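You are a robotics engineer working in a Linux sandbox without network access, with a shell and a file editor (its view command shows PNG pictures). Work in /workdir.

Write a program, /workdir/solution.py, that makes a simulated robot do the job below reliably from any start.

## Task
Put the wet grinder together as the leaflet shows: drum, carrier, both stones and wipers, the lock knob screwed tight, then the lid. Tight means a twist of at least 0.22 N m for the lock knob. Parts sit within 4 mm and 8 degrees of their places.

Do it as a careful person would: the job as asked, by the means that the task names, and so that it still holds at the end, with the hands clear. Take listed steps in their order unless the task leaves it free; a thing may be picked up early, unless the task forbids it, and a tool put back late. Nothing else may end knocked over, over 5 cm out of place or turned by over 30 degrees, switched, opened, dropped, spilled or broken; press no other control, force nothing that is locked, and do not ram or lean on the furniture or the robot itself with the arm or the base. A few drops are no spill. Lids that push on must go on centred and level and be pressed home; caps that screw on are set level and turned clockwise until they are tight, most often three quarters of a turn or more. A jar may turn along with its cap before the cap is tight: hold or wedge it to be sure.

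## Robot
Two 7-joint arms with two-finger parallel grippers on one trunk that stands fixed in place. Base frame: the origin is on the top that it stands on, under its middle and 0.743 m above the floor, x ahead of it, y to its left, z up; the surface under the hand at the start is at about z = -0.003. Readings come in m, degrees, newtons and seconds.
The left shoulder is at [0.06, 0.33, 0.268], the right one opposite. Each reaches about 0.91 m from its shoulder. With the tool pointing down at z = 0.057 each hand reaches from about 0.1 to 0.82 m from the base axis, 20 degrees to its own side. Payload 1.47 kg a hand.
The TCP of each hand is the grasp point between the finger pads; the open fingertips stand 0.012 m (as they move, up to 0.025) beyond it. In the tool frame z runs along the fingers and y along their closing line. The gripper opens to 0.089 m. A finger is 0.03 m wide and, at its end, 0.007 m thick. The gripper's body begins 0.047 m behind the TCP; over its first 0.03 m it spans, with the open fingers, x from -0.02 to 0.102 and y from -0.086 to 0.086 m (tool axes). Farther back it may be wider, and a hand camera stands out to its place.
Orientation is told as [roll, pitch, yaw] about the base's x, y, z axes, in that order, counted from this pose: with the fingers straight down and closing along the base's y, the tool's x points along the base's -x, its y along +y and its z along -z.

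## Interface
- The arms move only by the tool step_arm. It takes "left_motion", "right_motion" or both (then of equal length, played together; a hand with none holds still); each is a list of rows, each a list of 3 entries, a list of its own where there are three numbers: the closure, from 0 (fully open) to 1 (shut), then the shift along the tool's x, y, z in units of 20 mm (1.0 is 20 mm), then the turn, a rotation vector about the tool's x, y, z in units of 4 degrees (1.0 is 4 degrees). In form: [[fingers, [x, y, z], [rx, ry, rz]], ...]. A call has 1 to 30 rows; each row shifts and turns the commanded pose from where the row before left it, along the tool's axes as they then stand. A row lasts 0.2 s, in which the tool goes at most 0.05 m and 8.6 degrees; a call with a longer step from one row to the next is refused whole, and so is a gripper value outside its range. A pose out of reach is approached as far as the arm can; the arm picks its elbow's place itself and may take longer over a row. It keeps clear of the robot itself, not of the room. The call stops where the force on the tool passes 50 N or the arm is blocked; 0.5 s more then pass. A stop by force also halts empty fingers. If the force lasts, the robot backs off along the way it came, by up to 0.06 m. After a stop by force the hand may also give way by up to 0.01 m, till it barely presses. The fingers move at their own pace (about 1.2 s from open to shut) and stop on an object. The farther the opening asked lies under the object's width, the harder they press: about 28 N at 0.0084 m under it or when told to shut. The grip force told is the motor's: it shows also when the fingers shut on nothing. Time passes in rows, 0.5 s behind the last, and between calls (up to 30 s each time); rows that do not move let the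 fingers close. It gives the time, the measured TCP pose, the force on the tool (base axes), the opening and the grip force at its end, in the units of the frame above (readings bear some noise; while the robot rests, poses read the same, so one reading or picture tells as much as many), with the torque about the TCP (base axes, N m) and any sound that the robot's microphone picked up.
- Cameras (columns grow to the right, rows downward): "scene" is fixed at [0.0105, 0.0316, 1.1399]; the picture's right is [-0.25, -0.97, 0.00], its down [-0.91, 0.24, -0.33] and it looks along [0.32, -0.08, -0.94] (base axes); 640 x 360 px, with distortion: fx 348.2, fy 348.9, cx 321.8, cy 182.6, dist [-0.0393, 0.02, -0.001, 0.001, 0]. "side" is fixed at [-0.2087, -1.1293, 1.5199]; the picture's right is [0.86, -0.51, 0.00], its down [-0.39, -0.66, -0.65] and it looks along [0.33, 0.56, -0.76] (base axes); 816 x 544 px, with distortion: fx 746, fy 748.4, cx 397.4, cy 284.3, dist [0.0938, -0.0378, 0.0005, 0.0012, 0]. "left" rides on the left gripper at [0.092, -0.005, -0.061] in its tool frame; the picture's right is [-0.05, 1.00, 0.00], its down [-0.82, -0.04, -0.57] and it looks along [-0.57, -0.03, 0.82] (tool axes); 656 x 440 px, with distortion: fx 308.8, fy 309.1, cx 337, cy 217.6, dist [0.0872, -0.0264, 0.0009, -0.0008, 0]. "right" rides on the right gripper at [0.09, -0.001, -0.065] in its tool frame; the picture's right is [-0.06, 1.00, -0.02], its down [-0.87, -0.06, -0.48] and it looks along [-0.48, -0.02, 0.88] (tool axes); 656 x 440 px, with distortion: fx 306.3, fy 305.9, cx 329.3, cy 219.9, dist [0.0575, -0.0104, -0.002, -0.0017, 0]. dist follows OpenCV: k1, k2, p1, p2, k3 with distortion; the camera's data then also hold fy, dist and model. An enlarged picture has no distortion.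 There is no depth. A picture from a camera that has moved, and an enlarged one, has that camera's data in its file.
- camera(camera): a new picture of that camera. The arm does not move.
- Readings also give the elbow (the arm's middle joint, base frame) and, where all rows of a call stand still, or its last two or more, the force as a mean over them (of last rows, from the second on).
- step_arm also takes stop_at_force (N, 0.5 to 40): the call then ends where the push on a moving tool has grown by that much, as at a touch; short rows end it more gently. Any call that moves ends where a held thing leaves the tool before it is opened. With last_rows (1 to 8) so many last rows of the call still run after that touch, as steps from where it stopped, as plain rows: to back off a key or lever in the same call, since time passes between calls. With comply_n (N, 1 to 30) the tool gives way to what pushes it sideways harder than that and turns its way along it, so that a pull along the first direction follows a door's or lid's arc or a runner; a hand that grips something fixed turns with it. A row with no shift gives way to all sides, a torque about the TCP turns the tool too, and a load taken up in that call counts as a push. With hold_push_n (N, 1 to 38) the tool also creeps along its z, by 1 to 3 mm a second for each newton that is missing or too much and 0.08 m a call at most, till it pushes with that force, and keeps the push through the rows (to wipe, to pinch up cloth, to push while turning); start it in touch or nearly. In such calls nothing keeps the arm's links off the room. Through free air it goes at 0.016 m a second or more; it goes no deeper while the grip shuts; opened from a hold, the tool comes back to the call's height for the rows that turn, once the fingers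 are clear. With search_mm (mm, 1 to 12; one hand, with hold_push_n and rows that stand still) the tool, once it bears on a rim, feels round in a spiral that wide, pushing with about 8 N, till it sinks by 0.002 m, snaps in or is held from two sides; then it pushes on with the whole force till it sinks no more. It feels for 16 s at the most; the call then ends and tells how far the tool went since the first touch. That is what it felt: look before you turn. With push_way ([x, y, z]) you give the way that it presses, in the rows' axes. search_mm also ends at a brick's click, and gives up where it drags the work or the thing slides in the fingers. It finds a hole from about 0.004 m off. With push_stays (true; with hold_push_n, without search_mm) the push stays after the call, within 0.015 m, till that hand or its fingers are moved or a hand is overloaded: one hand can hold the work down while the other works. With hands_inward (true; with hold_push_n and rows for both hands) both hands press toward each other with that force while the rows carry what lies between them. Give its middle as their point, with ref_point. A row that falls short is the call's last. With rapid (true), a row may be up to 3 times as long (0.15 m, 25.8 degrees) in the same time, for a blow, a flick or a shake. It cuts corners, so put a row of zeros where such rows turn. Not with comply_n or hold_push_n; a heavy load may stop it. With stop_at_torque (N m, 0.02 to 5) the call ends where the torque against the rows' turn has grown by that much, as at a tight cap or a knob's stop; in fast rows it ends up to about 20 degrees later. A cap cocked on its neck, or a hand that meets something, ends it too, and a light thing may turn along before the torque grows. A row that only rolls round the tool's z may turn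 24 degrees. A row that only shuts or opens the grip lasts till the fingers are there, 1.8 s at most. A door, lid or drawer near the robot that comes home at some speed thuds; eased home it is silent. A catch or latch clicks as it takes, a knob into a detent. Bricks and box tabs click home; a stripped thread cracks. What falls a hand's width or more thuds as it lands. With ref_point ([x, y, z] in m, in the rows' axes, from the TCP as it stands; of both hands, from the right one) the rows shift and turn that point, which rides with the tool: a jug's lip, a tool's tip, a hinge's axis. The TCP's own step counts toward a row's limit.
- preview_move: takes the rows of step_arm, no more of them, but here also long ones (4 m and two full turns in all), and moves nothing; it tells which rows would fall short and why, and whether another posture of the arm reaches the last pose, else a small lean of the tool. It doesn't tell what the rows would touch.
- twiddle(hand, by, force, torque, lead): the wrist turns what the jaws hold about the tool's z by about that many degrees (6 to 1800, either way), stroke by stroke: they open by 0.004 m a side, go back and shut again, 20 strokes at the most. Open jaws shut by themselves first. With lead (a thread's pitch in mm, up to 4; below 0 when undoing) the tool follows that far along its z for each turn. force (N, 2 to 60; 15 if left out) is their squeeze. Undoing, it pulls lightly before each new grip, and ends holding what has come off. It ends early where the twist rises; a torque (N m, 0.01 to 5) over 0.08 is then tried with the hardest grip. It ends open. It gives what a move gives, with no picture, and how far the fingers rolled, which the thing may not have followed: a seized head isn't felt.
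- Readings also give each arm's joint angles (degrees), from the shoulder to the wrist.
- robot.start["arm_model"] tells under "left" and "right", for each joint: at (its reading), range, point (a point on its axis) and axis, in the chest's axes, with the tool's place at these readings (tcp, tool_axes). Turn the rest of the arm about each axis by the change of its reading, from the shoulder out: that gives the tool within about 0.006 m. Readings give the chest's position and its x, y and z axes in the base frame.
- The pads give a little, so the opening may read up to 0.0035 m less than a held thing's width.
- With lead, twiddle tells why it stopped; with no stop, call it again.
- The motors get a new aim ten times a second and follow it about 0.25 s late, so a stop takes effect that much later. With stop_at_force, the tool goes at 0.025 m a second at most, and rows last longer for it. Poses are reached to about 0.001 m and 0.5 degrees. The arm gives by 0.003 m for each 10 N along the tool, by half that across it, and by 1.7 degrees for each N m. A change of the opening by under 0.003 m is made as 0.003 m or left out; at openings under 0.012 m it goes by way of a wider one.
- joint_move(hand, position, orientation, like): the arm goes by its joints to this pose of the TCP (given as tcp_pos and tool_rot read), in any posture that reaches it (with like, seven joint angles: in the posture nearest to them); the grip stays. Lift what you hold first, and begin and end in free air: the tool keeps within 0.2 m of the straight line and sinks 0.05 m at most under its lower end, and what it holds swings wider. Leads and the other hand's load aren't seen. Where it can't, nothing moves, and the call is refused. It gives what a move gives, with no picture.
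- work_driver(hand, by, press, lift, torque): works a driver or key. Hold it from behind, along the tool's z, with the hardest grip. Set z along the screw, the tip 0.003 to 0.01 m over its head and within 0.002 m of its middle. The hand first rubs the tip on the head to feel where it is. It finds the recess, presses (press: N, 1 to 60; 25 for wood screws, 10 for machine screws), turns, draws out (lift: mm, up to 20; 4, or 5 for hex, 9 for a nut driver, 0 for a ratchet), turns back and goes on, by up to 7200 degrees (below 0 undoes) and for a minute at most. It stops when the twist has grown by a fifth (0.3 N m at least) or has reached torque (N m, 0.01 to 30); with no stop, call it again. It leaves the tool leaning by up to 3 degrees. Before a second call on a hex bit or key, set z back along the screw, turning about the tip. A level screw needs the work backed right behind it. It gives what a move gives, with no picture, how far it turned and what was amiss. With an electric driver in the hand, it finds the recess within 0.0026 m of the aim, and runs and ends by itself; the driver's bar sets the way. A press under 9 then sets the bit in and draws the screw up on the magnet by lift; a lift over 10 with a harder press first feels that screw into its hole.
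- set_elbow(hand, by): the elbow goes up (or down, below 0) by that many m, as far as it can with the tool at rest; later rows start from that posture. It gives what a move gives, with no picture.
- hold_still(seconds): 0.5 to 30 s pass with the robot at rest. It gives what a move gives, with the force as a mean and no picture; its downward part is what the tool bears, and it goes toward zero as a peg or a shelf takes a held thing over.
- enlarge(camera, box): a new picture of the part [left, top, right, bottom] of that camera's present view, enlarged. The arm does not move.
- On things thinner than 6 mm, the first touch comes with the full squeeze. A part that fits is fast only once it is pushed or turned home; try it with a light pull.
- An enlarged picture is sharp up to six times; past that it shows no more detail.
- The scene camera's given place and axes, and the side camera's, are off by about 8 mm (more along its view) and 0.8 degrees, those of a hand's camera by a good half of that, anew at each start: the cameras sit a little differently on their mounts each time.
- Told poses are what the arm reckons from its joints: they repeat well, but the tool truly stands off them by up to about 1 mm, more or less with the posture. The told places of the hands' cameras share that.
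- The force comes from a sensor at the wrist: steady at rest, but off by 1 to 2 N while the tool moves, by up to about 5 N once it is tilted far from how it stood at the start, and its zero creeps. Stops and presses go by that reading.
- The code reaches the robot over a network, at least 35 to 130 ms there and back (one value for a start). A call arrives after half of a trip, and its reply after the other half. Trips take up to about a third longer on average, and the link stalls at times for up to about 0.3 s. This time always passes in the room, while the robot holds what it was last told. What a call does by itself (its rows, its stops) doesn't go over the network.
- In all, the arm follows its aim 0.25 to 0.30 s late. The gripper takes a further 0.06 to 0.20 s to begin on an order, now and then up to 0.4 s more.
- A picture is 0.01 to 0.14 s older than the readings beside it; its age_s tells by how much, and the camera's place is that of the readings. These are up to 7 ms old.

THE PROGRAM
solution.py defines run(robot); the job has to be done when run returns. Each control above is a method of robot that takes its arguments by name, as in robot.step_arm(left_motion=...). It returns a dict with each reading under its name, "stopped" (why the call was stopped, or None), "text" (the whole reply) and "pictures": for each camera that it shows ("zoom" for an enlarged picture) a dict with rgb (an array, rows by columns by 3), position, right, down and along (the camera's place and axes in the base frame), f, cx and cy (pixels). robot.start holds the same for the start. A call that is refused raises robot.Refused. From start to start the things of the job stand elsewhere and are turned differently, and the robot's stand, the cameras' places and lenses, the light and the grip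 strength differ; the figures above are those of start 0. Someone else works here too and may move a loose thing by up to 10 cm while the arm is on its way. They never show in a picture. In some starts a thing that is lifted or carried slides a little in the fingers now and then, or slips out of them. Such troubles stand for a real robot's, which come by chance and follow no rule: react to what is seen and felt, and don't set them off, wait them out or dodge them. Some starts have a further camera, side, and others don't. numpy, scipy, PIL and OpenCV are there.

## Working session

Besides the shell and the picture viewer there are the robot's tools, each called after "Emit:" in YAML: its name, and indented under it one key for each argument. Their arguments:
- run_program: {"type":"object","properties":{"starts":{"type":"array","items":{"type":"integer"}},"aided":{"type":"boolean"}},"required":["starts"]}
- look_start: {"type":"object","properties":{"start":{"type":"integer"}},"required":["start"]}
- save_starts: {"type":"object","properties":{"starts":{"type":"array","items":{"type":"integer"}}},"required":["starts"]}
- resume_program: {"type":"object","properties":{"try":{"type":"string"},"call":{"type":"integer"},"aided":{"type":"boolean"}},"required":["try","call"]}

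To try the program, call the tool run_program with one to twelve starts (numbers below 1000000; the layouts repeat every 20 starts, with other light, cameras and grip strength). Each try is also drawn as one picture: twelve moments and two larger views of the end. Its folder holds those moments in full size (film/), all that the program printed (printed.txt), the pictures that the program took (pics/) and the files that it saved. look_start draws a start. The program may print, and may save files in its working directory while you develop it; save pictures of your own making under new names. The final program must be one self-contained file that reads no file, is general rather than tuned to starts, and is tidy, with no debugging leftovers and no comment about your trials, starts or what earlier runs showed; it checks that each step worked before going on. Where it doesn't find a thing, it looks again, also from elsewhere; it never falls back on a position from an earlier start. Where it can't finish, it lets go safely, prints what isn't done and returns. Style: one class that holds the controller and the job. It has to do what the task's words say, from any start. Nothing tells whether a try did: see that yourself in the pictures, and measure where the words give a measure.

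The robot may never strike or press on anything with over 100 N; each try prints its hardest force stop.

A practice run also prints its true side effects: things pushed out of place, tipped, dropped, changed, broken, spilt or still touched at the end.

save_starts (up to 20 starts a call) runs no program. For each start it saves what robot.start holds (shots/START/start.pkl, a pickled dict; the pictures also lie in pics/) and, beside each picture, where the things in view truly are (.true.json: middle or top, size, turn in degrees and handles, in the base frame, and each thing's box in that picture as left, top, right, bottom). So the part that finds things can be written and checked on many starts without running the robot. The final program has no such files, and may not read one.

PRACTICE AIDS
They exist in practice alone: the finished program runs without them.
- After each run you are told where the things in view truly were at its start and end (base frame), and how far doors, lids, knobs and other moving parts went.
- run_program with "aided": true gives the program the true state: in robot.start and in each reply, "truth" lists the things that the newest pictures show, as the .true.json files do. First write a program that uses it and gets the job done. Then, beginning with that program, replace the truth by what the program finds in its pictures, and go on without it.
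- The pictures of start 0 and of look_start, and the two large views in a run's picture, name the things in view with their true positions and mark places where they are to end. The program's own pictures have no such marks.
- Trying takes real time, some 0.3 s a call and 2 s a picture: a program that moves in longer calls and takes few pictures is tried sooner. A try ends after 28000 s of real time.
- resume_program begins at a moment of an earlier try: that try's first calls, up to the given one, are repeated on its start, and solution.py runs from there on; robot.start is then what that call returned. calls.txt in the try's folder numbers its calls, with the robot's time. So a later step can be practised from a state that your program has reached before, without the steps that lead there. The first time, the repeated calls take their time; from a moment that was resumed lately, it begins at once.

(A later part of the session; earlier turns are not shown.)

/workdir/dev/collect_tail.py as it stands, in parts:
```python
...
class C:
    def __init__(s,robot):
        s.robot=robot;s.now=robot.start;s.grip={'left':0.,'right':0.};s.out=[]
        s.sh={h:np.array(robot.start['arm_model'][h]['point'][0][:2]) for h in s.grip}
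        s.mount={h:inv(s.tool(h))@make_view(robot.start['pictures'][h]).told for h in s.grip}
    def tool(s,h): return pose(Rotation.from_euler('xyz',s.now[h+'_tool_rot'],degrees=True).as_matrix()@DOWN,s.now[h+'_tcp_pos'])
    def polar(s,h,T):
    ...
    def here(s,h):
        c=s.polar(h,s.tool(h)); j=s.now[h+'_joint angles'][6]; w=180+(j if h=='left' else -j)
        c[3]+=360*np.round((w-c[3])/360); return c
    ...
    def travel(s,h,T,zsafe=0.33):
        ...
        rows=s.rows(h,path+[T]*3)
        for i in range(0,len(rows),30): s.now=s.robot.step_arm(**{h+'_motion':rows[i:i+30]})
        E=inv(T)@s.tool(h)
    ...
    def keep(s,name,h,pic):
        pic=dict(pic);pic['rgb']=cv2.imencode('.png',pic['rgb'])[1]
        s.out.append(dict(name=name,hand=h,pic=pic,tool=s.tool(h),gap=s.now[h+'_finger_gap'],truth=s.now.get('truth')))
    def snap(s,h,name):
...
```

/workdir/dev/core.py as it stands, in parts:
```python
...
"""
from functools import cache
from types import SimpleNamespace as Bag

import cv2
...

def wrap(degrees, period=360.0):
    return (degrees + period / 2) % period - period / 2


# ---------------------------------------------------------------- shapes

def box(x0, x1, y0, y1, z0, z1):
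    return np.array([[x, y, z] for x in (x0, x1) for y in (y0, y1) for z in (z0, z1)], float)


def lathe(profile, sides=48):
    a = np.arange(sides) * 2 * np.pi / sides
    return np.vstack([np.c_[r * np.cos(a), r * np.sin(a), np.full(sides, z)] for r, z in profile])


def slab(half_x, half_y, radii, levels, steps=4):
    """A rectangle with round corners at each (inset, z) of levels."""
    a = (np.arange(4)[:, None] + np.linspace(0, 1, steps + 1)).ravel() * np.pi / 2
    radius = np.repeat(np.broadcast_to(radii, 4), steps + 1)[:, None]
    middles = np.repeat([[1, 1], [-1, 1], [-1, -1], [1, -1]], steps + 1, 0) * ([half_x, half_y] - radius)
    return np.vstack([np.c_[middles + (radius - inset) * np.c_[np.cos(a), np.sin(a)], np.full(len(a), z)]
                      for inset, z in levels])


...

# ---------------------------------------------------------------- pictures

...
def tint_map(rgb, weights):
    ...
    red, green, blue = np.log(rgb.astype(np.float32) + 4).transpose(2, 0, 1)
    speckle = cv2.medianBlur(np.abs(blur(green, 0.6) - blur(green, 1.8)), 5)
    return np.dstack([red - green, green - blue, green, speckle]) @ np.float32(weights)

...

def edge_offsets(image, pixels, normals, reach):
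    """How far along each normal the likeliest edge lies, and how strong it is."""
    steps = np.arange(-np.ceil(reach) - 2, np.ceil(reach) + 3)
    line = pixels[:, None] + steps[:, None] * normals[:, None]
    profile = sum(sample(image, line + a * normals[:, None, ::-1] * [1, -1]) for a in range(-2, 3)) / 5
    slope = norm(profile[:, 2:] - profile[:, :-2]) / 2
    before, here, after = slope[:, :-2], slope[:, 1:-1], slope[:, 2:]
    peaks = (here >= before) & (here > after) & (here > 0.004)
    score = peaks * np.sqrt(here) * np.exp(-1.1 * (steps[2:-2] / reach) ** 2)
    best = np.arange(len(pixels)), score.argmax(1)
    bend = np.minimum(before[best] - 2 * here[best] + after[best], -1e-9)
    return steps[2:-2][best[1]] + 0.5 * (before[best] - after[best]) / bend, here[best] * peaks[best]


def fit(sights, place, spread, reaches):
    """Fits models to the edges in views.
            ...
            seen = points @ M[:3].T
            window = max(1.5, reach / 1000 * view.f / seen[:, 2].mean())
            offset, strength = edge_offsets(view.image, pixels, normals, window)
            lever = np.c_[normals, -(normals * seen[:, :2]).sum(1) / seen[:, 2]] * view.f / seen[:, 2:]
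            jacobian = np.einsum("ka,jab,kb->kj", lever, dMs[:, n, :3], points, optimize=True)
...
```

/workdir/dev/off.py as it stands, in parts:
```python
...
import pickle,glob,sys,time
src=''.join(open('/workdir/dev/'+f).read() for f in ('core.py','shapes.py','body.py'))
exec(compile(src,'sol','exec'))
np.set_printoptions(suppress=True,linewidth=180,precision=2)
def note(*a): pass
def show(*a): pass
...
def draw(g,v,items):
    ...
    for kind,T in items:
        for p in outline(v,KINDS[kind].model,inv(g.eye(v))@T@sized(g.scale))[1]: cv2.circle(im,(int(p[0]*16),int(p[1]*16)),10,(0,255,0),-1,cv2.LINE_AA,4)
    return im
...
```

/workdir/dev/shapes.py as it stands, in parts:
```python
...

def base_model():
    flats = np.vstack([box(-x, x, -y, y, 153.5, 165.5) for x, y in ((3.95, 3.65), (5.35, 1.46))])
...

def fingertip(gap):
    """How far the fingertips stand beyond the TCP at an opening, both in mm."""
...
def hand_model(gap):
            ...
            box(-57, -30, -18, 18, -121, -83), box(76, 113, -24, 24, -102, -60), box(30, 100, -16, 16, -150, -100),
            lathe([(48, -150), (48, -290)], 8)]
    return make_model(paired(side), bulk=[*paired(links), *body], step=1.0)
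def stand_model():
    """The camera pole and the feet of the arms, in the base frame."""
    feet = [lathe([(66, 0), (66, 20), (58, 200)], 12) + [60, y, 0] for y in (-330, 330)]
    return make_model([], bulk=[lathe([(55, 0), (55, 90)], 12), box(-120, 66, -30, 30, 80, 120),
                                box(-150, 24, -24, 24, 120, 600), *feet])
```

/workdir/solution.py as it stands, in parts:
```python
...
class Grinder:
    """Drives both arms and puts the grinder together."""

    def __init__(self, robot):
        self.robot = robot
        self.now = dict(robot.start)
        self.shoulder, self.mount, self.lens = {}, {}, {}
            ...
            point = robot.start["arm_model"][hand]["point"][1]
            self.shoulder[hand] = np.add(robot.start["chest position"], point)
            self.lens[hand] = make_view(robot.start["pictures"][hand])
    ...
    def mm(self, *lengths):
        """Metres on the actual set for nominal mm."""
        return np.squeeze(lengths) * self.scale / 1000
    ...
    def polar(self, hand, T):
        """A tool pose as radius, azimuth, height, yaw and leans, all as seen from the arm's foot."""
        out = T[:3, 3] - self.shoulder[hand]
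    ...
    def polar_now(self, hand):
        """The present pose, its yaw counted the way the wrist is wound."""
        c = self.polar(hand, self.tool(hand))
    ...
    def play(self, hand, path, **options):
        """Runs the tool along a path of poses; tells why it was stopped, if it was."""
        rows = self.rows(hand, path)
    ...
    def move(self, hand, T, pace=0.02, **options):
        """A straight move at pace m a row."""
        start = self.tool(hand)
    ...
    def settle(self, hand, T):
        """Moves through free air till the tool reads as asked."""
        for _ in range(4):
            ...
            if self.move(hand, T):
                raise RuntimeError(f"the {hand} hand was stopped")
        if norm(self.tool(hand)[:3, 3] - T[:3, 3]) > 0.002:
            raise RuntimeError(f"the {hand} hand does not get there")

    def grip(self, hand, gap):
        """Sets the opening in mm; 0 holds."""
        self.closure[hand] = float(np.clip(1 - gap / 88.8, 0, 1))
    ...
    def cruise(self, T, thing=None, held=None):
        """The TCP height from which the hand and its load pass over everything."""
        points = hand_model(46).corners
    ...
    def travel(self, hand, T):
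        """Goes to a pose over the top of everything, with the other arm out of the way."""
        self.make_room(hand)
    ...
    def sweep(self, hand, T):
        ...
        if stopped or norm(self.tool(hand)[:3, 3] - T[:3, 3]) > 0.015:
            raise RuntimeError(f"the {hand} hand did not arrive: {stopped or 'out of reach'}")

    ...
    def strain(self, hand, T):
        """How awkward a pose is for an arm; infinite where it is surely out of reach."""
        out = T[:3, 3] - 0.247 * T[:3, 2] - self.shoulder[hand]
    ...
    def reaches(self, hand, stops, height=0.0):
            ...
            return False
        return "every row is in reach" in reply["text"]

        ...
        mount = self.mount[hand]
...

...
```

View /workdir/dev/m.png

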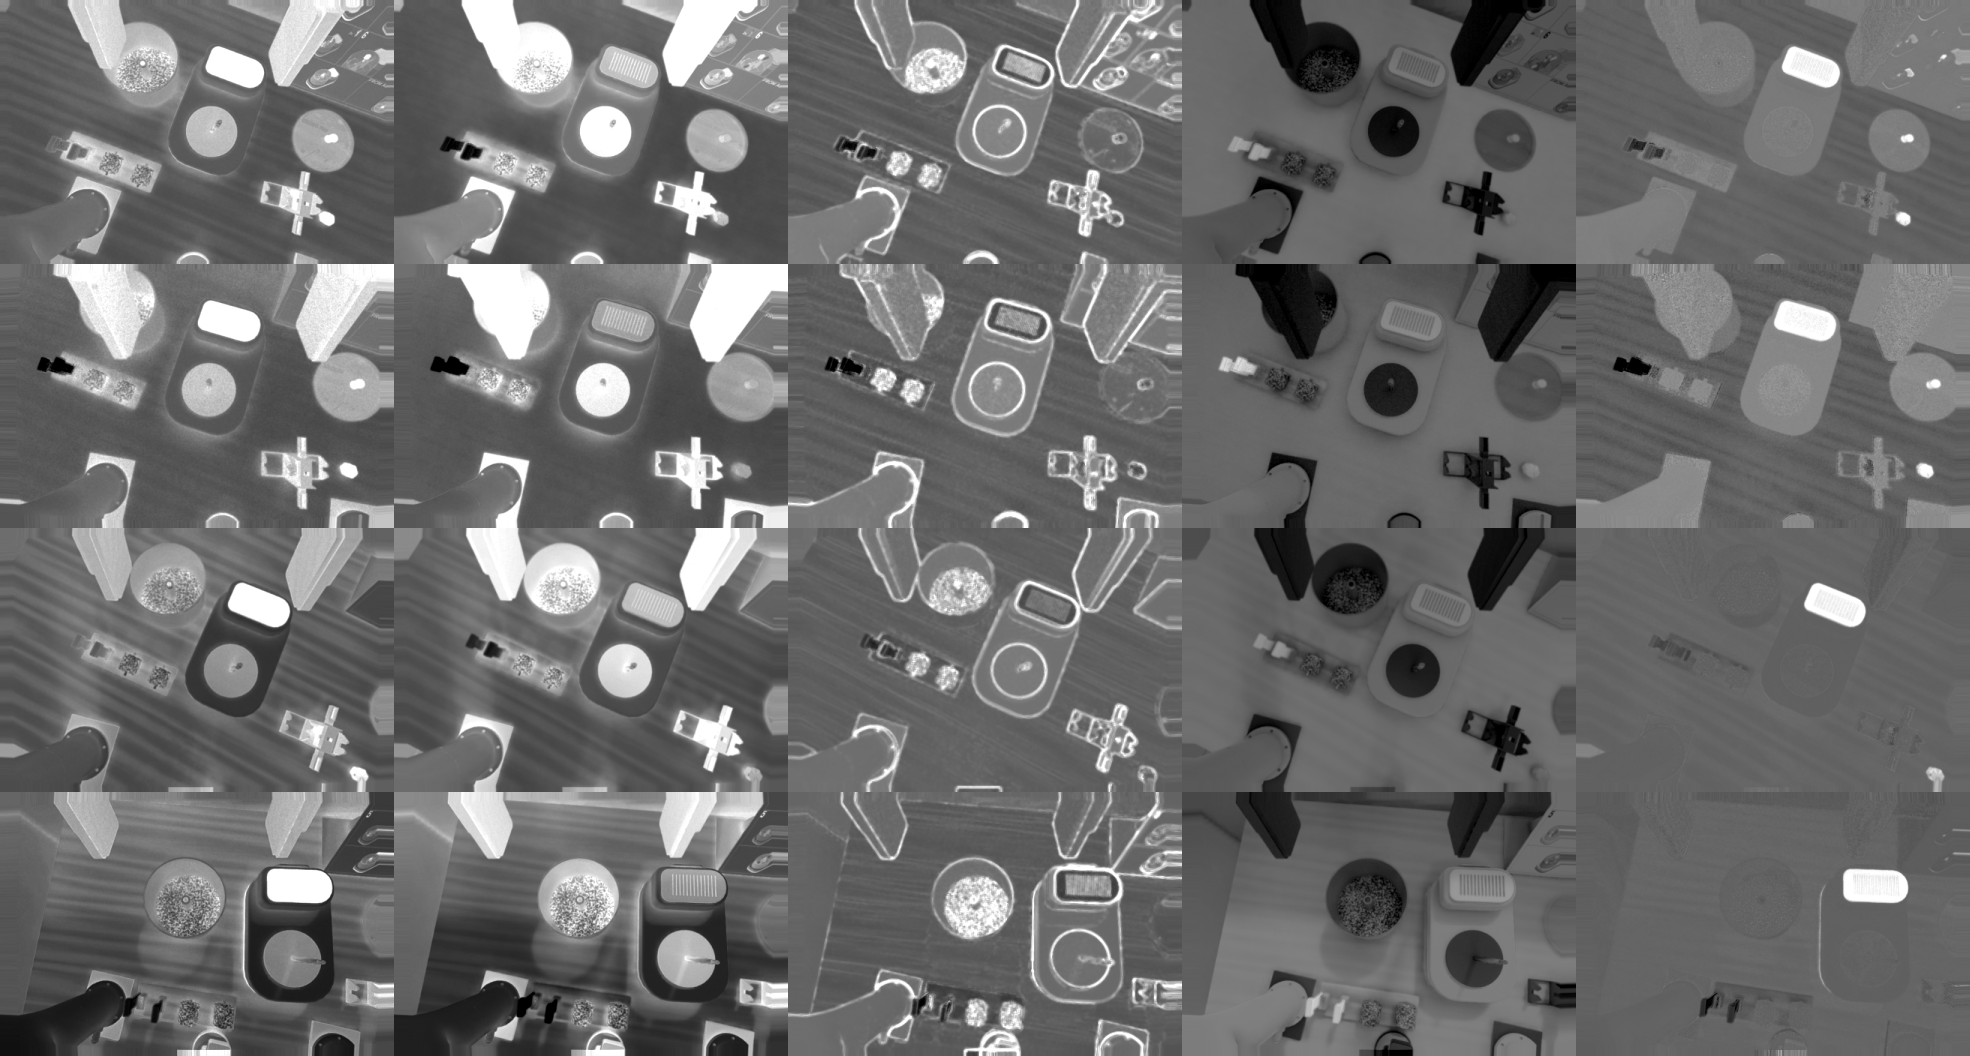

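```bash
cd /workdir/dev && python - <<'E'
s=open('core.py').read()
s=s.replace('''    speckle = cv2.medianBlur(np.abs(blur(green, 0.6) - blur(green, 1.8)), 5)
''','''    speckle = np.sqrt(np.abs(cv2.cornerMinEigenVal(green, 3)))
''')
s=s.replace('''def wrap(degrees, period=360.0):
    return (degrees + period / 2) % period - period / 2
''','''def wrap(degrees, period=360.0):
    return (degrees + period / 2) % period - period / 2


def align(a, b):
    """The smallest rotation that takes direction a to direction b."""
    axis = np.cross(a, b)
    return rot(axis / max(norm(axis), 1e-12) * angle(a, b))


def between(A, B, share):
    D = inv(A) @ B
    return A @ pose(rot(rotvec(D) * share), D[:3, 3] * share)


def facing(yaw, lean=(0, 0, 0)):
    """The tool pointing down, turned by yaw and then leaned by a rotation vector."""
    return rot(lean) @ rot([0, 0, yaw]) @ DOWN


def lattice(*axes):
    return np.stack(np.meshgrid(*axes, indexing="ij"), -1).reshape(-1, len(axes))
''')
s=s.replace('''def edge_offsets(image, pixels, normals, reach):
    """How far along each normal the likeliest edge lies, and how strong it is."""
    steps = np.arange(-np.ceil(reach) - 2, np.ceil(reach) + 3)
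    line = pixels[:, None] + steps[:, None] * normals[:, None]
    profile = sum(sample(image, line + a * normals[:, None, ::-1] * [1, -1]) for a in range(-2, 3)) / 5
    slope = norm(profile[:, 2:] - profile[:, :-2]) / 2
    before, here, after = slope[:, :-2], slope[:, 1:-1], slope[:, 2:]
    peaks = (here >= before) & (here > after) & (here > 0.004)
    score = peaks * np.sqrt(here) * np.exp(-1.1 * (steps[2:-2] / reach) ** 2)
    best = np.arange(len(pixels)), score.argmax(1)
    bend = np.minimum(before[best] - 2 * here[best] + after[best], -1e-9)
    return steps[2:-2][best[1]] + 0.5 * (before[best] - after[best]) / bend, here[best] * peaks[best]
''','''def edge_offsets(image, pixels, normals, reach, margin):
    """How far along each normal the likeliest edge lies, and how strong it is.

    An edge counts only as far as it stands out from the calmer of its margins, so speckle does not.
    """
    count = int(np.ceil(reach))
    steps = np.arange(-count, count + 1)
    line = pixels[:, None] + np.arange(-count - margin - 3, count + margin + 4)[:, None] * normals[:, None]
    profile = sum(sample(image, line + a * normals[:, None, ::-1] * [1, -1]) for a in range(-2, 3)) / 5
    slope = norm(profile[:, 2:] - profile[:, :-2]) / 2
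    k = np.arange(len(steps)) + margin + 2
    before, here, after = slope[:, k - 1], slope[:, k], slope[:, k + 1]
    total = np.pad(slope.cumsum(1), ((0, 0), (1, 0)))
    unrest = np.minimum(total[:, k - 2] - total[:, k - 2 - margin], total[:, k + 3 + margin] - total[:, k + 3]) / margin
    strength = np.maximum(0, here - QK[0] * np.maximum(0, unrest - QK[1])) * ((here >= before) & (here > after) & (here > 0.004))
    best = np.arange(len(pixels)), (np.sqrt(strength) * np.exp(-1.1 * (steps / reach) ** 2)).argmax(1)
    bend = np.minimum(before[best] - 2 * here[best] + after[best], -1e-9)
    return steps[best[1]] + np.clip(0.5 * (before[best] - after[best]) / bend, -1, 1), strength[best]


QK = [2.5, 0.003, 4]
''')
s=s.replace('''            window = max(1.5, reach / 1000 * view.f / seen[:, 2].mean())
            offset, strength = edge_offsets(view.image, pixels, normals, window)
''','''            per_mm = view.f / seen[:, 2].mean() / 1000
            window = max(1.5, reach * per_mm)
            offset, strength = edge_offsets(view.image, pixels, normals, window, 3 + int(QK[2] * per_mm))
''')
open('core.py','w').write(s)
s=open('shapes.py').read()
s=s.replace('''def fingertip(gap):''','''def holder_model():
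    return make_model([box(-124.8, 124.8, -38.7, 38.7, 0, 10)],
                      bulk=[box(x - 8, x + 8, -20, 20, 10, 37) for x in (-55, -103.6)], step=4.0)


def fingertip(gap):''')
s=s.replace("lathe([(48, -150), (48, -290)], 8)]","lathe([(48, -150), (85, -210), (85, -300)], 8)]")
s=s.replace('''    feet = [lathe([(66, 0), (66, 20), (58, 200)], 12) + [60, y, 0] for y in (-330, 330)]
    return make_model([], bulk=[lathe([(55, 0), (55, 90)], 12), box(-120, 66, -30, 30, 80, 120),
                                box(-150, 24, -24, 24, 120, 600), *feet])''','''    foot = [lathe([(66, 0), (66, 20), (58, 200)], 12), box(-75, 75, -75, 75, 0, 6)]
    return make_model([], bulk=[lathe([(55, 0), (55, 90)], 12), box(-120, 66, -30, 30, 80, 120),
                                box(-150, 24, -24, 24, 120, 600),
                                *(solid + [60, y, 0] for solid in foot for y in (-330, 330))])''')
open('shapes.py','w').write(s)
E
cat > body.py <<'E'


# ---------------------------------------------------------------- what is known of the parts

SIDES = {"left": 1, "right": -1}
ORDER = ("drum", "carrier", "stone", "stone", "wiper", "wiper", "knob", "lid")
STAND = stand_model()
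MODELS = {"base": base_model(), "drum": drum_model(), "carrier": carrier_model(), "stone": stone_model(),
          "wiper": wiper_model(), "knob": knob_model(), "lid": lid_model(), "holder": holder_model()}

# The turn about z, in degrees, after which a part looks the same; 0 where it is round.
PERIODS = {"base": 360, "drum": 0, "carrier": 180, "stone": 180, "wiper": 180, "knob": 60, "lid": 0}

# How a part stands out: its tint, the solids that show it, their middle and radius, and what looks alike.
LOOKS = {
    "base": Bag(tint=(1, -1, -0.7, 0), patch=MODELS["base"].solids[:5:4], middle=(0, 153.6, 109), radius=45, alike=()),
    "drum": Bag(tint=(-1, -1, -1, 0), patch=[lathe([(89, 106)]) / 1000], middle=(0, 0, 106), radius=80,
                alike=("base", "lid", "carrier")),
    "lid": Bag(tint=(1, -1, 0, 0), patch=MODELS["lid"].solids[1:], middle=(0, 0, 37), radius=12, alike=("knob",)),
    "carrier": Bag(tint=(-1, -1, -1, 0), patch=MODELS["carrier"].solids, middle=(0, 0, 45), radius=50,
                   alike=("base", "drum", "lid", "stone", "holder")),
    "knob": Bag(tint=(1, -1, 0, 0), patch=MODELS["knob"].solids, middle=(0, 0, 13), radius=16, alike=("lid",)),
    "stone": Bag(tint=(-1, -1, 0, 6), patch=MODELS["stone"].solids, middle=(0, 0, 0), radius=24,
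                 alike=("base", "drum", "carrier")),
    "wiper": Bag(tint=(1, 0.3, 0.5, 0), patch=MODELS["wiper"].solids, middle=(0, 0, -25), radius=16, alike=()),
}

# Where a part ends: what carries it, its places on that, how far above them it first meets something
# and from how high it may be left to slide home.
PLACES = {
    "drum": Bag(host="base", seats=[(0, 0, 71.3)], entry=107, slack=0),
    "carrier": Bag(host="base", seats=[(0, 0, 85.9)], entry=92, slack=0),
    "stone": Bag(host="carrier", seats=[(44.4, 0, 19.3), (-44.4, 0, 19.3)], entry=96, slack=14),
    "wiper": Bag(host="carrier", seats=[(0, 58.3, 84.3), (0, -58.3, 84.3)], entry=90, slack=42),
    "knob": Bag(host="base", seats=[(0, 0, 165.5)], entry=13, slack=0),
    "lid": Bag(host="drum", seats=[(0, 0, 100.7)], entry=9, slack=0),
}

# Where a part is held: the point, the tool's yaws, the width, how far the fingertips pass the point, and a cost.
GRIPS = {
    "drum": [((0, 0, 70), range(0, 360, 30), 22.1, 14, 0)],
    "carrier": [((0, 0, 73.5), (90, 270), 24, 7.5, 0), ((0, 58, 60), (90, 270), 14.7, 10, 8),
                ((0, -58, 60), (90, 270), 14.7, 10, 8), ((0, 0, 22), (0, 180), 58.9, 10, 8)],
    "stone": [((0, 0, 0), (0, 180), 46.2, 4.5, 0)],
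    "wiper": [((0, 0, -8), (0, 180), 33.3, 7, 3), ((0, 0, -8), (90, 270), 12.9, 7, 0)],
    "knob": [((0, 0, 14.5), range(0, 360, 60), 30, 7, 0), ((0, 0, 14.5), range(30, 360, 60), 35, 7, 8)],
    "lid": [((0, 0, 41), range(0, 360, 30), 22.7, 9, 0)],
}
AWKWARD = 8  # a hold that costs this much serves only to set a part down anew

# Spots on the table (x, y to the hand's side, yaw) that each hand looks at, round by round.
VANTAGES = ([(0.36, 0.36, 90), (0.36, 0.12, 130)], [(0.2, 0.52, 20), (0.5, 0.3, -90), (0.24, 0.06, -20)],
            [(0.3, 0.4, -130), (0.42, 0.04, 60)])


def orientations(kind, tumbled):
    """The ways a part may be turned: standing, or lying anyhow."""
    spins = [rot([0, 0, spin]) for spin in range(0, PERIODS[kind] or 1, 15 if tumbled else 5)]
    if not tumbled:
        return spins
    z, around = np.linspace(-0.995, 0.995, 200), np.arange(200) * np.pi * (3 - np.sqrt(5))
    ups = np.c_[np.sqrt(1 - z ** 2) * np.cos(around), np.sqrt(1 - z ** 2) * np.sin(around), z]
    return [align(UP, up) @ spin for up in ups for spin in spins]


def astray(kind, A, B):
    """The angle between two poses of a part, its symmetry allowed for."""
    D = inv(A) @ B
    if kind == "stone":
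        return np.degrees(np.arccos(min(1, abs(D[0, 0]))))
    twist = wrap(heading(D[:3, 0]), PERIODS[kind]) if PERIODS[kind] else 0
    return max(angle(D[:3, 2], UP), abs(twist))


def tilt(kind, T):
    """How far a part is from standing, in degrees."""
    return abs(90 - angle(T[:3, 0], UP)) if kind == "stone" else angle(T[:3, 2], UP)


# ---------------------------------------------------------------- the job

class Grinder:
    """Drives both arms and puts the grinder together.

    Each known thing has a kind and a pose; while a hand holds it, the pose is in that tool's frame.
    A step that fails raises RuntimeError; the job then goes on from what is still known.
    """

    def __init__(self, robot):
        self.robot = robot
        self.now = dict(robot.start)
        self.shoulder, self.mount, self.lens = {}, {}, {}
        for hand in SIDES:
            point = robot.start["arm_model"][hand]["point"][1]
            self.shoulder[hand] = np.add(robot.start["chest position"], point)
            self.lens[hand] = make_view(robot.start["pictures"][hand])
            self.mount[hand] = inv(self.tool(hand)) @ self.lens[hand].told
        self.error = {hand: np.eye(4) for hand in SIDES}
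        self.closure = {hand: 0.0 for hand in SIDES}
        self.scale, self.table = 1.08, -0.005
        self.things, self.spots = [], []
        self.random = np.random.default_rng(0)
        self.setbacks = 0

    # ------------------------------------------------------------ readings

    def call(self, control, **arguments):
        reply = getattr(self.robot, control)(**arguments)
        self.now.update(reply)
        return reply

    def tool(self, hand):
        turned = Rotation.from_euler("xyz", self.now[hand + "_tool_rot"], degrees=True).as_matrix()
        return pose(turned @ DOWN, self.now[hand + "_tcp_pos"])

    def gap(self, hand):
        return self.now[hand + "_finger_gap"] * 1000

    def camera(self, hand):
        return self.tool(hand) @ self.mount[hand] @ self.error[hand]

    def mm(self, *lengths):
        """Metres on the actual set for nominal mm."""
        return np.squeeze(lengths) * self.scale / 1000

    def where(self, thing):
        return self.tool(thing.hand) @ thing.pose if thing.hand else thing.pose

    def corners(self, thing, T=None):
        return apply((self.where(thing) if T is None else T) @ sized(self.scale), MODELS[thing.kind].corners)

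    def load(self, hand):
        return next((thing for thing in self.things if thing.hand == hand), None)

    def known(self, kind):
        return [thing for thing in self.things if thing.kind == kind]

    def fitted(self, kind):
        return [thing for thing in self.known(kind) if thing.seat is not None]

    def forget(self, thing):
        self.things = [other for other in self.things if other is not thing]

    def lost(self, thing, why):
        """Forgets where a thing is; gives the error to raise."""
        self.forget(thing)
        return RuntimeError(f"the {thing.kind} {why}")

    # ------------------------------------------------------------ motion

    def polar(self, hand, T):
        """A tool pose as radius, azimuth, height, yaw and leans, all as seen from the arm's foot."""
        out = T[:3, 3] - self.shoulder[hand]
        lean = align(UP, -T[:3, 2])
        yaw = heading((lean.T @ T[:3, :3] @ DOWN)[:, 0])
        leans = rot([0, 0, -heading(out)]) @ rotvec(lean)
        return np.array([norm(out[:2]), heading(out), T[2, 3], (yaw - heading(out)) % 360, *leans[:2]])

    def from_polar(self, hand, c):
        around = rot([0, 0, c[1]])
        place = self.shoulder[hand] * [1, 1, 0] + around @ [c[0], 0, c[2]]
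        return pose(facing(c[1] + c[3], around @ [*c[4:], 0]), place)

    def polar_now(self, hand):
        """The present pose, its yaw counted the way the wrist is wound."""
        c = self.polar(hand, self.tool(hand))
        wound = 180 + SIDES[hand] * self.now[hand + "_joint angles"][6]
        c[3] = wound + wrap(c[3] - wound)
        return c

    def rows(self, hand, path):
        steps = [inv(A) @ B for A, B in zip([self.tool(hand), *path], path)]
        return [[self.closure[hand], list(D[:3, 3] / 0.02), list(rotvec(D) / 4)] for D in steps]

    def play(self, hand, path, **options):
        """Runs the tool along a path of poses; tells why it was stopped, if it was."""
        rows = self.rows(hand, path)
        for first in range(0, len(rows), 30):
            stopped = self.call("step_arm", **{hand + "_motion": rows[first:first + 30]}, **options)["stopped"]
            if stopped:
                return stopped
        return None

    def move(self, hand, T, pace=0.02, **options):
        """A straight move at pace m a row."""
        start = self.tool(hand)
        D = inv(start) @ T
        count = int(max(norm(D[:3, 3]) / pace, norm(rotvec(D)) / 6)) + 1
        return self.play(hand, [between(start, T, k / count) for k in range(1, count + 1)] + [T] * 2, **options)

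    def settle(self, hand, T):
        """Moves through free air till the tool reads as asked."""
        for _ in range(4):
            D = inv(self.tool(hand)) @ T
            if norm(D[:3, 3]) < 0.0002 and norm(rotvec(D)) < 0.12:
                return
            if self.move(hand, T):
                raise RuntimeError(f"the {hand} hand was stopped")
        if norm(self.tool(hand)[:3, 3] - T[:3, 3]) > 0.002:
            raise RuntimeError(f"the {hand} hand does not get there")

    def grip(self, hand, gap):
        """Sets the opening in mm; 0 holds."""
        self.closure[hand] = float(np.clip(1 - gap / OPEN, 0, 1))
        self.play(hand, [self.tool(hand)])

    def cruise(self, T, thing=None, held=None):
        """The TCP height from which the hand and its load pass over everything."""
        points = hand_model(46).corners
        if thing:
            points = np.vstack([points, self.corners(thing, thing.pose if held is None else held)])
        tops = [self.corners(other)[:, 2].max() for other in self.things if not other.hand]
        return max([self.table + self.mm(178), *tops]) + 0.025 - (points @ T[2, :3]).min()

    def route(self, hand, a, T, thing=None, held=None):
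        """The corners of the way from a to pose T, in polar form: up, round the arm's foot and down."""
        b = self.polar(hand, T)
        height = max(self.cruise(self.from_polar(hand, c), thing, held) for c in np.linspace(a, b, 5))
        return [a, np.r_[a[:2], max(a[2], height), a[3:]], np.r_[b[:2], max(b[2], height), b[3:]], b]

    def travel(self, hand, T):
        """Goes to a pose over the top of everything, with the other arm out of the way."""
        self.make_room(hand)
        self.sweep(hand, T)

    def sweep(self, hand, T):
        corners, path = self.route(hand, self.polar_now(hand), T, self.load(hand)), []
        for a, b in zip(corners, corners[1:]):
            marks = [self.from_polar(hand, c) for c in np.linspace(a, b, 11)]
            steps = [inv(A) @ B for A, B in zip(marks, marks[1:])]
            count = np.ceil(14 * max(max(norm(D[:3, 3]) / 0.04, norm(rotvec(D)) / 7.5) for D in steps) - 1e-3)
            eased = 0.5 - 0.5 * np.cos(np.linspace(0, np.pi, int(count) + 1)[1:])
            path += [self.from_polar(hand, a + (b - a) * share) for share in eased]
        stopped = self.play(hand, path + [T] * 3)
        if stopped or norm(self.tool(hand)[:3, 3] - T[:3, 3]) > 0.015:
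            raise RuntimeError(f"the {hand} hand did not arrive: {stopped or 'out of reach'}")

    def park(self, hand):
        T = self.from_polar(hand, [0.26, 50 * SIDES[hand], 0.4, 180 - 60 * SIDES[hand], 0, 0])
        if norm(self.tool(hand)[:3, 3] - T[:3, 3]) > 0.02:
            self.sweep(hand, T)

    def make_room(self, hand):
        self.park("left" if hand == "right" else "right")

    # ------------------------------------------------------------ reach and room

    def strain(self, hand, T):
        """How awkward a pose is for an arm; infinite where it is surely out of reach."""
        out = T[:3, 3] - 0.247 * T[:3, 2] - self.shoulder[hand]
        across = out * [1, 1, 0] - T[:3, 2] * (out[:2] @ T[:2, 2])
        wrist = norm(out - 0.076 * across / norm(across))
        _, azimuth, _, yaw, sideways, _ = self.polar(hand, T)
        if not 0.115 < wrist < 0.65 or abs(yaw - 180) > 168 or abs(azimuth) > 125:
            return np.inf
        return (max(0, 0.17 - wrist) * 40 + max(0, wrist - 0.45) * 5 + max(0, wrist - 0.6) * 60
                + ((yaw - 180) / 170) ** 4 + abs(sideways) / 60)

    def reaches(self, hand, stops, thing=None, held=None):
        """Whether the arm can go from stop to stop, high enough for a load."""
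        self.make_room(hand)
        here, path = self.polar_now(hand), []
        for T in stops:
            _, a, b, here = self.route(hand, here, T, thing, held)
            path += [self.from_polar(hand, c) for c in np.linspace(a, b, 5)] + [T]
        try:
            reply = self.robot.preview_move(**{hand + "_motion": self.rows(hand, path)})
        except self.robot.Refused:
            return False
        return "every row is in reach" in reply["text"]

    def apart(self, model, M, but=None, limit=0.01):
        """How near a model comes to the table and what stands on it, up to a limit; below zero inside."""
        least = min(limit, apply(M, model.corners)[:, 2].min() - self.table)
        others = [(MODELS[thing.kind], thing.pose @ sized(self.scale))
                  for thing in self.things if not thing.hand and thing is not but]
        for other, N in [(STAND, shift(z=self.table)), *others]:
            least = clearance(model, apply(inv(M) @ N, other.cloud), least)
            least = clearance(other, apply(inv(N) @ M, model.cloud), least)
            if least < 0:
                break
        return least

    def room(self, T, gap, but=None):
        """How near the hand comes to anything; its wrist may not lean out over the leaflet behind the base."""
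        tip, wrist = apply(inv(self.known("base")[0].pose) @ T, [[0, 0, 0], [0, 0, -0.29]])[:, 1]
        return 0.0 if wrist > max(tip, 0.1) + 0.13 else self.apart(hand_model(round(gap)), T, but)

    # ------------------------------------------------------------ seeing

    def viewpoint(self, hand, target, yaw, slant, distance):
        """The tool pose that shows a target from a distance, slant degrees off the vertical."""
        mount = self.mount[hand]
        ray = mount[:3, :3] @ rot([5, 0, 0]) @ UP
        pitch = rot([0, np.degrees(np.arctan2(-ray[0], ray[2])) - slant, 0])
        at = np.array(target, float)
        for _ in range(8):
            R = rot([0, 0, heading(at - self.shoulder[hand]) + yaw]) @ pitch @ DOWN
            T = pose(R, target - R @ (mount[:3, 3] + ray * distance))
            at = (at + T[:3, 3]) / 2
        return T

    def visit(self, hand, T):
        """Goes to a pose if it is in reach."""
        if self.strain(hand, T) == np.inf or not self.reaches(hand, [T]):
            return False
        self.travel(hand, T)
        if self.closure[hand]:
            self.grip(hand, OPEN)
        return True

    def look(self, hand, points=None):
        """A picture from a hand, enlarged round some points if they are given."""
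        size = np.array(self.lens[hand].rgb.shape[1::-1])
        middle = half = size / 2
        if points is not None:
            pixels = np.clip(project(self.lens[hand], apply(inv(self.camera(hand)), points)), 0, size)
            half = half * np.clip((np.ptp(pixels, axis=0) * 1.08 / size).max() + 0.04, 1 / 6, 1)
            middle = np.clip((pixels.min(0) + pixels.max(0)) / 2, half, size - half)
        frame = [int(v) for v in (*(middle - half), *(middle + half))]
        view = make_view(self.call("enlarge", camera=hand, box=frame)["pictures"]["zoom"])
        view.hand, view.gap, view.tool = hand, self.gap(hand), view.told @ inv(self.mount[hand])
        return view

    def eye(self, view):
        return view.told @ self.error[view.hand]

    def screen(self, view, thing):
        """Notes in a view what may hide the thing; the lid is clear."""
        eye = self.eye(view)
        view.screens = [(hand_model(round(view.gap)), inv(view.tool) @ eye)]
        view.screens += [(MODELS[other.kind], inv(self.where(other) @ sized(self.scale)) @ eye)
                         for other in self.things if other is not thing and other.kind != "lid"]

    def refine(self, thing, views, T, spread, reach, axes=np.eye(3)):
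        """Fits a thing to views from pose T on; gives the pose and the share of its outline that agrees.

        spread is how far it may have shifted (mm) and turned (degrees) along some axes.
        """
        for view in views:
            self.screen(view, thing)
        frame = pose(axes, T[:3, 3])
        cameras, rest = [inv(self.eye(view)) @ frame for view in views], inv(frame) @ T @ sized(self.scale)
        x, shares = fit([(view, MODELS[thing.kind]) for view in views],
                        lambda x: [camera @ nudge(x) @ rest for camera in cameras], spread, narrowing(reach, 0.7))
        return frame @ nudge(x) @ inv(frame) @ T, shares.mean()

    def calibrate(self, base):
        """Measures the cameras' mounting, the set's size and the table's height on the fingers and the base."""
        fingers, views = [], []
        start = base.pose @ sized(self.scale)
        for hand, side in SIDES.items():
            for yaw, slant, distance in ((130, 48, 0.26), (80, 10, 0.4), (10, 14, 0.27), (-70, 35, 0.4),
                                         (-120, 48, 0.27)):
                if self.visit(hand, self.viewpoint(hand, apply(start, [0, 0, 0.12]), 180 - side * yaw, slant, distance)):
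                    shown = MODELS["base"].solids[:5 if distance > 0.3 else 4]
                    views.append(self.look(hand, apply(start, np.vstack(shown))))
                    self.screen(views[-1], base)
                    for k in (1, -1) if distance > 0.3 else ():
                        fingers.append(self.look(hand, apply(self.tool(hand), box(-20, 20, 38 * k, 60 * k, -22, 20) / 1000)))
        return self.solve_calibration(base, views, fingers)

    def solve_calibration(self, base, views, fingers):
        start = base.pose @ sized(self.scale)

        def unpack(x):
            errors = {"left": nudge(x[:6]), "right": nudge(x[6:12])}
            return errors, start @ nudge([*x[12:15], 0, 0, x[15]]) @ sized(1 + x[16] / 100)

        def place(x):
            errors, T = unpack(x)
            cameras = {hand: inv(self.mount[hand] @ errors[hand]) for hand in SIDES}
            return ([cameras[view.hand] @ inv(view.tool @ nudge(x[17 + 6 * k:])) @ T for k, view in enumerate(views)]
                    + [cameras[view.hand] for view in fingers])

        sights = [(view, MODELS["base"]) for view in views] + [(view, hand_model(OPEN)) for view in fingers]
        spread = [4, 4, 6, 0.4, 0.4, 0.4] * 2 + [10, 10, 6, 4, 5] + [0.25, 0.25, 0.25, 0.03, 0.03, 0.03] * len(views)
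        x, shares = fit(sights, place, spread, narrowing(20, 0.5))
        note("calibrated", x[:17], shares)
        if len(views) < 4 or shares[:len(views)].mean() < 0.7:
            return False
        self.error, T = unpack(x)
        self.scale = norm(T[:3, 0])
        base.pose, self.table = T @ sized(1 / self.scale), T[2, 3]
        return True

    # ------------------------------------------------------------ finding

    def tinted(self, view, kind, distance, masked):
        """A coarse copy of a view with the tint of a kind, blank where the robot and masked kinds are."""
        view = shrunk(view, min(1, distance / view.f / 0.0015))
        tint, camera = tint_map(view.rgb, LOOKS[kind].tint), inv(self.eye(view))
        others = [(hand_model(round(view.gap)), view.tool), (STAND, shift(z=self.table))]
        others += [(MODELS[thing.kind], self.where(thing) @ sized(self.scale))
                   for thing in self.things if thing.kind in masked]
        cover = sum(silhouette(view, model.solids, camera @ M, tint.shape) for model, M in others)
        view.free = cv2.dilate(cover, np.ones((3, 3))) == 0
        view.tint = np.where(view.free, tint, np.median(tint[view.free] if view.free.any() else tint))
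        return view

    def pixels(self, view, points):
        """For each point its pixel's number in a view, and whether that shows it."""
        pixels = project(view, apply(inv(self.eye(view)), points))
        shown = inside(view, pixels)
        column, row = np.where(shown[:, None], np.round(pixels), 0).astype(int).T
        return row * view.rgb.shape[1] + column, shown & view.free[row, column]

    def blobs(self, kind, views, masked):
        """The places in reach where views agree on a blob of the kind's tint, the clearest first."""
        look = LOOKS[kind]
        radius, step = self.mm(look.radius), max(0.005, self.mm(look.radius) / 6)
        rest = self.table + self.mm(look.middle[2]) - MODELS[kind].corners[:, 2].min() * self.scale
        points = lattice(np.arange(-0.1, 0.8, step), np.arange(-0.9, 0.9, step), np.arange(0.005, 0.24, 0.012))
        points = points[np.min([norm(points[:, :2] - at[:2]) for at in self.shoulder.values()], 0) < 0.72]
        total, count = 0, 0.7
        for view in views:
            distance = view.told[2, 3] - rest
            view = self.tinted(view, kind, distance, masked)
            size = radius * view.f / distance
            index, shown = self.pixels(view, points)
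            total += (blur(view.tint, 0.5 * size) - blur(view.tint, 1.3 * size)).ravel()[index] * shown
            count += shown
        score = total / count * (1 - 1.5 * np.abs(points[:, 2] - rest))
        for _ in range(4):
            best = points[score.argmax()]
            note("blob", kind, best * 1000, score.max())
            yield best
            score[norm((points - best) * [1, 1, 0.4]) < 2 * radius] = -np.inf

    def match(self, kind, views, seed, turns, masked):
        """Distinct poses near a seed at which the kind's silhouette stands out from its rim, the best first."""
        look = LOOKS[kind]
        points = seed + lattice(*[np.arange(-15, 16) * 0.003] * 3)
        body = shift(*-self.mm(*look.middle))
        span = norm(np.vstack(look.patch) * self.scale + body[:3, 3]).max()
        lenses = []
        for view in views:
            camera = inv(self.eye(view))
            centre = apply(camera, seed)
            view = self.tinted(view, kind, norm(centre), masked)
            if inside(view, project(view, centre)):
                half = int(1.25 * span * view.f / centre[2]) + 6
                canvas = Bag(f=view.f, centre=view.centre - project(view, centre) + half)
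                lenses.append((blur(view.tint, 0.8), camera, canvas, (2 * half + 1,) * 2, *self.pixels(view, points)))
        found = []
        for R in turns:
            T, score = pose(R, seed) @ body, np.zeros(len(points))
            for tint, camera, canvas, size, index, shown in lenses:
                mask = silhouette(canvas, look.patch, camera @ T @ sized(self.scale), size)
                rim = cv2.dilate(mask, np.ones((9, 9))) - mask
                kernel = (mask / (mask.sum() + 1) - rim / (rim.sum() + 1)) * mask.sum() ** 0.25
                score += cv2.filter2D(tint, -1, kernel - kernel.mean()).ravel()[index] * shown
            foot = apply(T @ sized(self.scale), MODELS[kind].corners)[:, 2].min() - seed[2]
            score[points[:, 2] + foot < self.table - (0.02 if kind == "base" else 0.006)] = -np.inf
            found.append(Bag(score=score.max(), pose=pose(R, points[score.argmax()]) @ body))
        distinct = []
        for guess in sorted(found, key=lambda guess: -guess.score)[:300]:
            if all(astray(kind, guess.pose, other.pose) > 25 for other in distinct) and len(distinct) < 8:
                distinct.append(guess)
        return distinct

    def inspect(self, point, radius):
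        """Enlarged pictures of a spot from two sides."""
        around = point + lattice(*[(-0.01, 0.01)] * 2, (0, 0.015))
        options, views, rays = [], [], []
        for hand, yaw, slant in product(SIDES, range(30, 360, 30), (25, 12)):
            T = self.viewpoint(hand, point, yaw, slant, 0.42)
            eye = (T @ self.mount[hand])[:3, 3]
            blind = sum(hidden(MODELS[thing.kind], *(apply(inv(thing.pose @ sized(self.scale)), p) for p in (eye, around)))
                        for thing in self.things if not thing.hand and thing.kind != "lid")
            cost = self.strain(hand, T) + 4 * np.mean(blind > 0) + norm(point - self.shoulder[hand]) * 4
            if cost < np.inf and not self.load(hand):
                options.append(Bag(cost=cost + self.random.uniform(0, 0.3), hand=hand, tool=T, ray=eye - point))
        for _ in range(min(10, len(options))):
            costs = [option.cost - sum(angle(option.ray, ray) for ray in rays) / 20 for option in options]
            option = options.pop(int(np.argmin(costs)))
            if self.visit(option.hand, option.tool):
                views.append(self.look(option.hand, point + lattice(*[(-radius, radius)] * 2, (0,))))
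                rays.append(option.ray)
                if len(views) == 2:
                    return views
        return []

    def identify(self, thing, views, seed, masked):
        """The pose of a thing that views show near a seed, or None."""
        kind, found = thing.kind, []
        for tumbled in (False, True):
            for guess in self.match(kind, views, seed, orientations(kind, tumbled), masked)[:8 if tumbled else 3]:
                T, share = self.refine(thing, views, guess.pose, [5, 5, 5, *[8 if tumbled else 2] * 2, 8], 8)
                gap = self.apart(MODELS[kind], T @ sized(self.scale))
                found.append(Bag(pose=T, share=share, gap=gap, score=share - 15 * abs(gap)))
                note("guess", kind, tumbled, guess.score, share, gap, T[:3, 3] * 1000, tilt(kind, T))
            best = max(found, key=lambda guess: guess.score)
            if best.share > (0.65 if tumbled else 0.8) and (tumbled or best.gap > -0.003):
                show(self, views, thing, best.pose, "found", best.share)
                return self.levelled(thing, best.pose)
        show(self, views, thing, best.pose, "rejected", best.share)
        return None

    def levelled(self, thing, T):
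        """A measured pose, set level and on the table where it nearly is."""
        if thing.kind == "stone":
            T = T @ turn(x=-heading([T[2, 2], T[2, 1]]))
        if tilt(thing.kind, T) < 3:
            T = pose(align(T[:3, 2], UP) @ T[:3, :3], T[:3, 3])
        gap = self.corners(thing, T)[:, 2].min() - self.table
        return shift(z=-gap) @ T if gap < 0.002 else T

    def find(self, kind, views, masked):
        """Looks closer at the likely places of a part till one holds it."""
        thing = Bag(kind=kind, pose=None, hand=None, seat=None)
        for seed in self.blobs(kind, views, masked):
            if kind == "base":
                thing.pose = self.match(kind, views, seed, orientations(kind, False), masked)[0].pose
                thing.pose = thing.pose if self.calibrate(thing) else None
            else:
                span = norm(MODELS[kind].corners * self.scale - self.mm(*LOOKS[kind].middle)).max()
                close = self.inspect(seed, min(span + 0.03, 0.11))
                thing.pose = self.identify(thing, close, seed, masked) if close else None
            if thing.pose is not None:
                if kind in ("drum", "carrier", "stone", "wiper"):
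                    thing.seat = next((seat for seat, goal in self.seats(kind).items() if self.sits(thing, goal)), None)
                self.things.append(thing)
                return

    def missing(self):
        return [kind for kind in LOOKS for _ in range(max(1, ORDER.count(kind)) - len(self.known(kind)))]

    def survey(self):
        """Finds every part whose place is not known, looking from further places while one is missing."""
        for attempt, vantages in enumerate(VANTAGES):
            if not self.missing():
                break
            views = [self.look(hand) for hand, side in SIDES.items() for x, y, yaw in vantages if not self.load(hand)
                     and self.visit(hand, self.viewpoint(hand, (x, side * y, self.table), 180 - side * yaw, 8, 0.56))]
            for kind in self.missing():
                if kind == "base" or self.known("base"):
                    self.find(kind, views, (kind, *LOOKS[kind].alike) if attempt < 2 else (kind,))
            if not self.spots and not self.missing():
                self.map_table(views)
        if self.missing():
            raise LookupError(f"not found: {', '.join(self.missing())}")

    def map_table(self, views):
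        """Notes spots that are surely on the table, and the holder under the stones and wipers."""
        places = [thing.pose[:3, 3] for thing in self.things]
        self.spots = [np.r_[(a + b)[:2] / 2, self.table] for a, b in combinations_with_replacement(places, 2)]
        stones, wipers = (np.mean([thing.pose[:3, 3] for thing in self.known(kind)], 0) for kind in ("stone", "wiper"))
        T = pose(rot([0, 0, heading(stones - wipers)]), [*(0.6 * stones + 0.4 * wipers)[:2], self.table])
        holder = Bag(kind="holder", pose=T, hand=None, seat=None)
        views = [view for view in views if inside(view, project(view, apply(inv(self.eye(view)), T[:3, 3])), 40)]
        if views:
            holder.pose, share = self.refine(holder, views, T, [6, 6, 0.3, 0.1, 0.1, 4], 12)
            show(self, views, holder, holder.pose, "found", share)
            if share > 0.5:
                self.things.append(holder)
E
cat > body2.py <<'E'
E
python - <<'E'
s=open('/workdir/dev/core.py').read()
s=s.replace("from functools import cache\n","from functools import cache\nfrom itertools import combinations_with_replacement, product\n")
s=s.replace('''def fit(sights, place, spread, reaches):''','''def narrowing(widest, narrowest):
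    """Reaches for the rounds of a fit."""
    return [*np.geomspace(widest, narrowest, 2 + int(3.2 * np.log(widest / narrowest))), narrowest]


def fit(sights, place, spread, reaches):''')
open('/workdir/dev/core.py','w').write(s)
s=open('/workdir/dev/shapes.py').read()
s=s.replace('''def base_model():''','''OPEN = 88.8  # the gripper's full opening


def base_model():''')
open('/workdir/dev/shapes.py','w').write(s)
s=open('/workdir/dev/off.py').read()
s=s.replace("KINDS[kind].model","MODELS[kind]").replace("'body.py')","'body.py','body2.py')").replace("def note(*a): pass","LOG=[]\ndef note(*a): LOG.append(a)")
open('/workdir/dev/off.py','w').write(s)
E
cat > t5.py <<'E'
import off
from off import *
for r in RUNS:
    g,V,T=load(r); W=[v for v in V if v.name.startswith('over')]; out=[]; t0=time.time()
    for kind in LOOKS:
        for n in range(len(T[kind])):
            off.LOG.clear(); left=[t for t in T[kind] if not any(th.pose is t for th in g.things)]
            seeds=list(g.blobs(kind,W,(kind,*LOOKS[kind].alike))); sc=[l[3] for l in off.LOG]
            D=np.array([[norm(s-apply(t,g.mm(*LOOKS[kind].middle))) for t in left] for s in seeds])
            k=next((i for i in range(4) if D[i].min()<0.04),None)
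            bad=next((sc[i] for i in range(4) if D[i].min()>0.04),0)
            out.append('%s #%s %2d %.2f/%.2f'%(kind[:2],k,D[k or 0].min()*1000,sc[k or 0],bad))
            g.things.append(Bag(kind=kind,pose=left[D[k or 0].argmin()],hand=None,seat=None))
    print(r[-2:],' | '.join(out),'%.0fs'%(time.time()-t0))
E
python t5.py
```

```text
40 ba #None 45 0.89/0.89 | dr #0  9 0.55/0.51 | li #1  7 0.55/0.61 | ca #0  8 0.74/0.38 | kn #0  6 0.63/0.36 | st #0  2 0.64/0.41 | st #0  3 0.65/0.39 | wi #0 13 0.24/0.20 | wi #0 11 0.22/0.17 4s
41 ba #0 30 0.91/0.72 | dr #0 37 0.60/0.36 | li #1 10 0.50/0.59 | ca #0  6 0.65/0.35 | kn #0  1 0.64/0.34 | st #0  6 0.71/0.38 | st #0 11 0.70/0.41 | wi #0 13 0.27/0.16 | wi #0  6 0.22/0.16 4s
43 ba #None 43 0.84/0.84 | dr #0 16 0.42/0.35 | li #1 18 0.51/0.59 | ca #0  8 0.58/0.32 | kn #0  7 0.67/0.33 | st #0 15 0.76/0.48 | st #0 16 0.75/0.51 | wi #0  7 0.39/0.32 | wi #0 19 0.38/0.31 4s
44 ba #None 40 0.94/0.94 | dr #0 26 0.53/0.34 | li #1  3 0.52/0.64 | ca #0  1 0.59/0.36 | kn #0  2 0.73/0.35 | st #0  7 0.77/0.57 | st #0  6 0.79/0.52 | wi #0 15 0.22/0.17 | wi #0 10 0.21/0.17 4s
45 ba #0 22 0.93/0.67 | dr #0  6 0.59/0.38 | li #1  7 0.60/0.72 | ca #0  2 0.67/0.38 | kn #0  4 0.77/0.41 | st #0  5 0.59/0.26 | st #0  6 0.59/0.30 | wi #0  2 0.19/0.15 | wi #0 12 0.17/0.14 4s
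46 ba #0  5 0.94/0.58 | dr #0 17 0.48/0.35 | li #0  4 0.49/0.37 | ca #0  2 0.58/0.29 | kn #0  2 0.39/0.37 | st #0  5 0.57/0.35 | st #0  1 0.55/0.32 | wi #0  3 0.21/0.14 | wi #0  4 0.17/0.14 3s
49 ba #0  3 0.74/0.35 | dr #0 32 0.44/0.28 | li #0  4 0.52/0.49 | ca #0  5 0.52/0.26 | kn #0  4 0.54/0.32 | st #0 15 0.56/0.37 | st #0 17 0.54/0.38 | wi #0 19 0.21/0.18 | wi #0 14 0.23/0.20 3s
51 ba #None 45 0.68/0.68 | dr #0 27 0.51/0.34 | li #0  2 0.49/0.47 | ca #0  7 0.57/0.38 | kn #0  4 0.51/0.39 | st #0 10 0.58/0.40 | st #0  9 0.58/0.33 | wi #0 10 0.30/0.26 | wi #0 15 0.25/0.19 3s
52 ba #0  5 0.95/0.42 | dr #0 27 0.39/0.27 | li #0  7 0.58/0.46 | ca #0  7 0.59/0.28 | kn #0  6 0.46/0.39 | st #0  5 0.68/0.46 | st #0 16 0.62/0.41 | wi #0  8 0.22/0.15 | wi #0 18 0.15/0.14 4s
59 ba #0 14 0.88/0.62 | dr #0  6 0.41/0.35 | li #0  5 0.41/0.36 | ca #0  3 0.58/0.37 | kn #1  6 0.34/0.34 | st #0  5 0.61/0.36 | st #0  6 0.63/0.38 | wi #0  3 0.24/0.17 | wi #0  9 0.21/0.15 4s
27 ba #0  9 0.77/0.54 | dr #0  3 0.51/0.34 | li #3  6 0.39/0.58 | ca #0  4 0.63/0.41 | kn #0  5 0.60/0.53 | st #0  9 0.51/0.34 | st #0 14 0.50/0.31 | wi #0  9 0.24/0.14 | wi #0  8 0.25/0.19 4s
32 ba #0  4 0.87/0.46 | dr #0 19 0.56/0.40 | li #1  7 0.47/0.50 | ca #0  6 0.81/0.46 | kn #0  6 0.52/0.45 | st #0 14 0.69/0.48 | st #0 14 0.67/0.47 | wi #0 12 0.23/0.16 | wi #0 18 0.22/0.16 4s
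```

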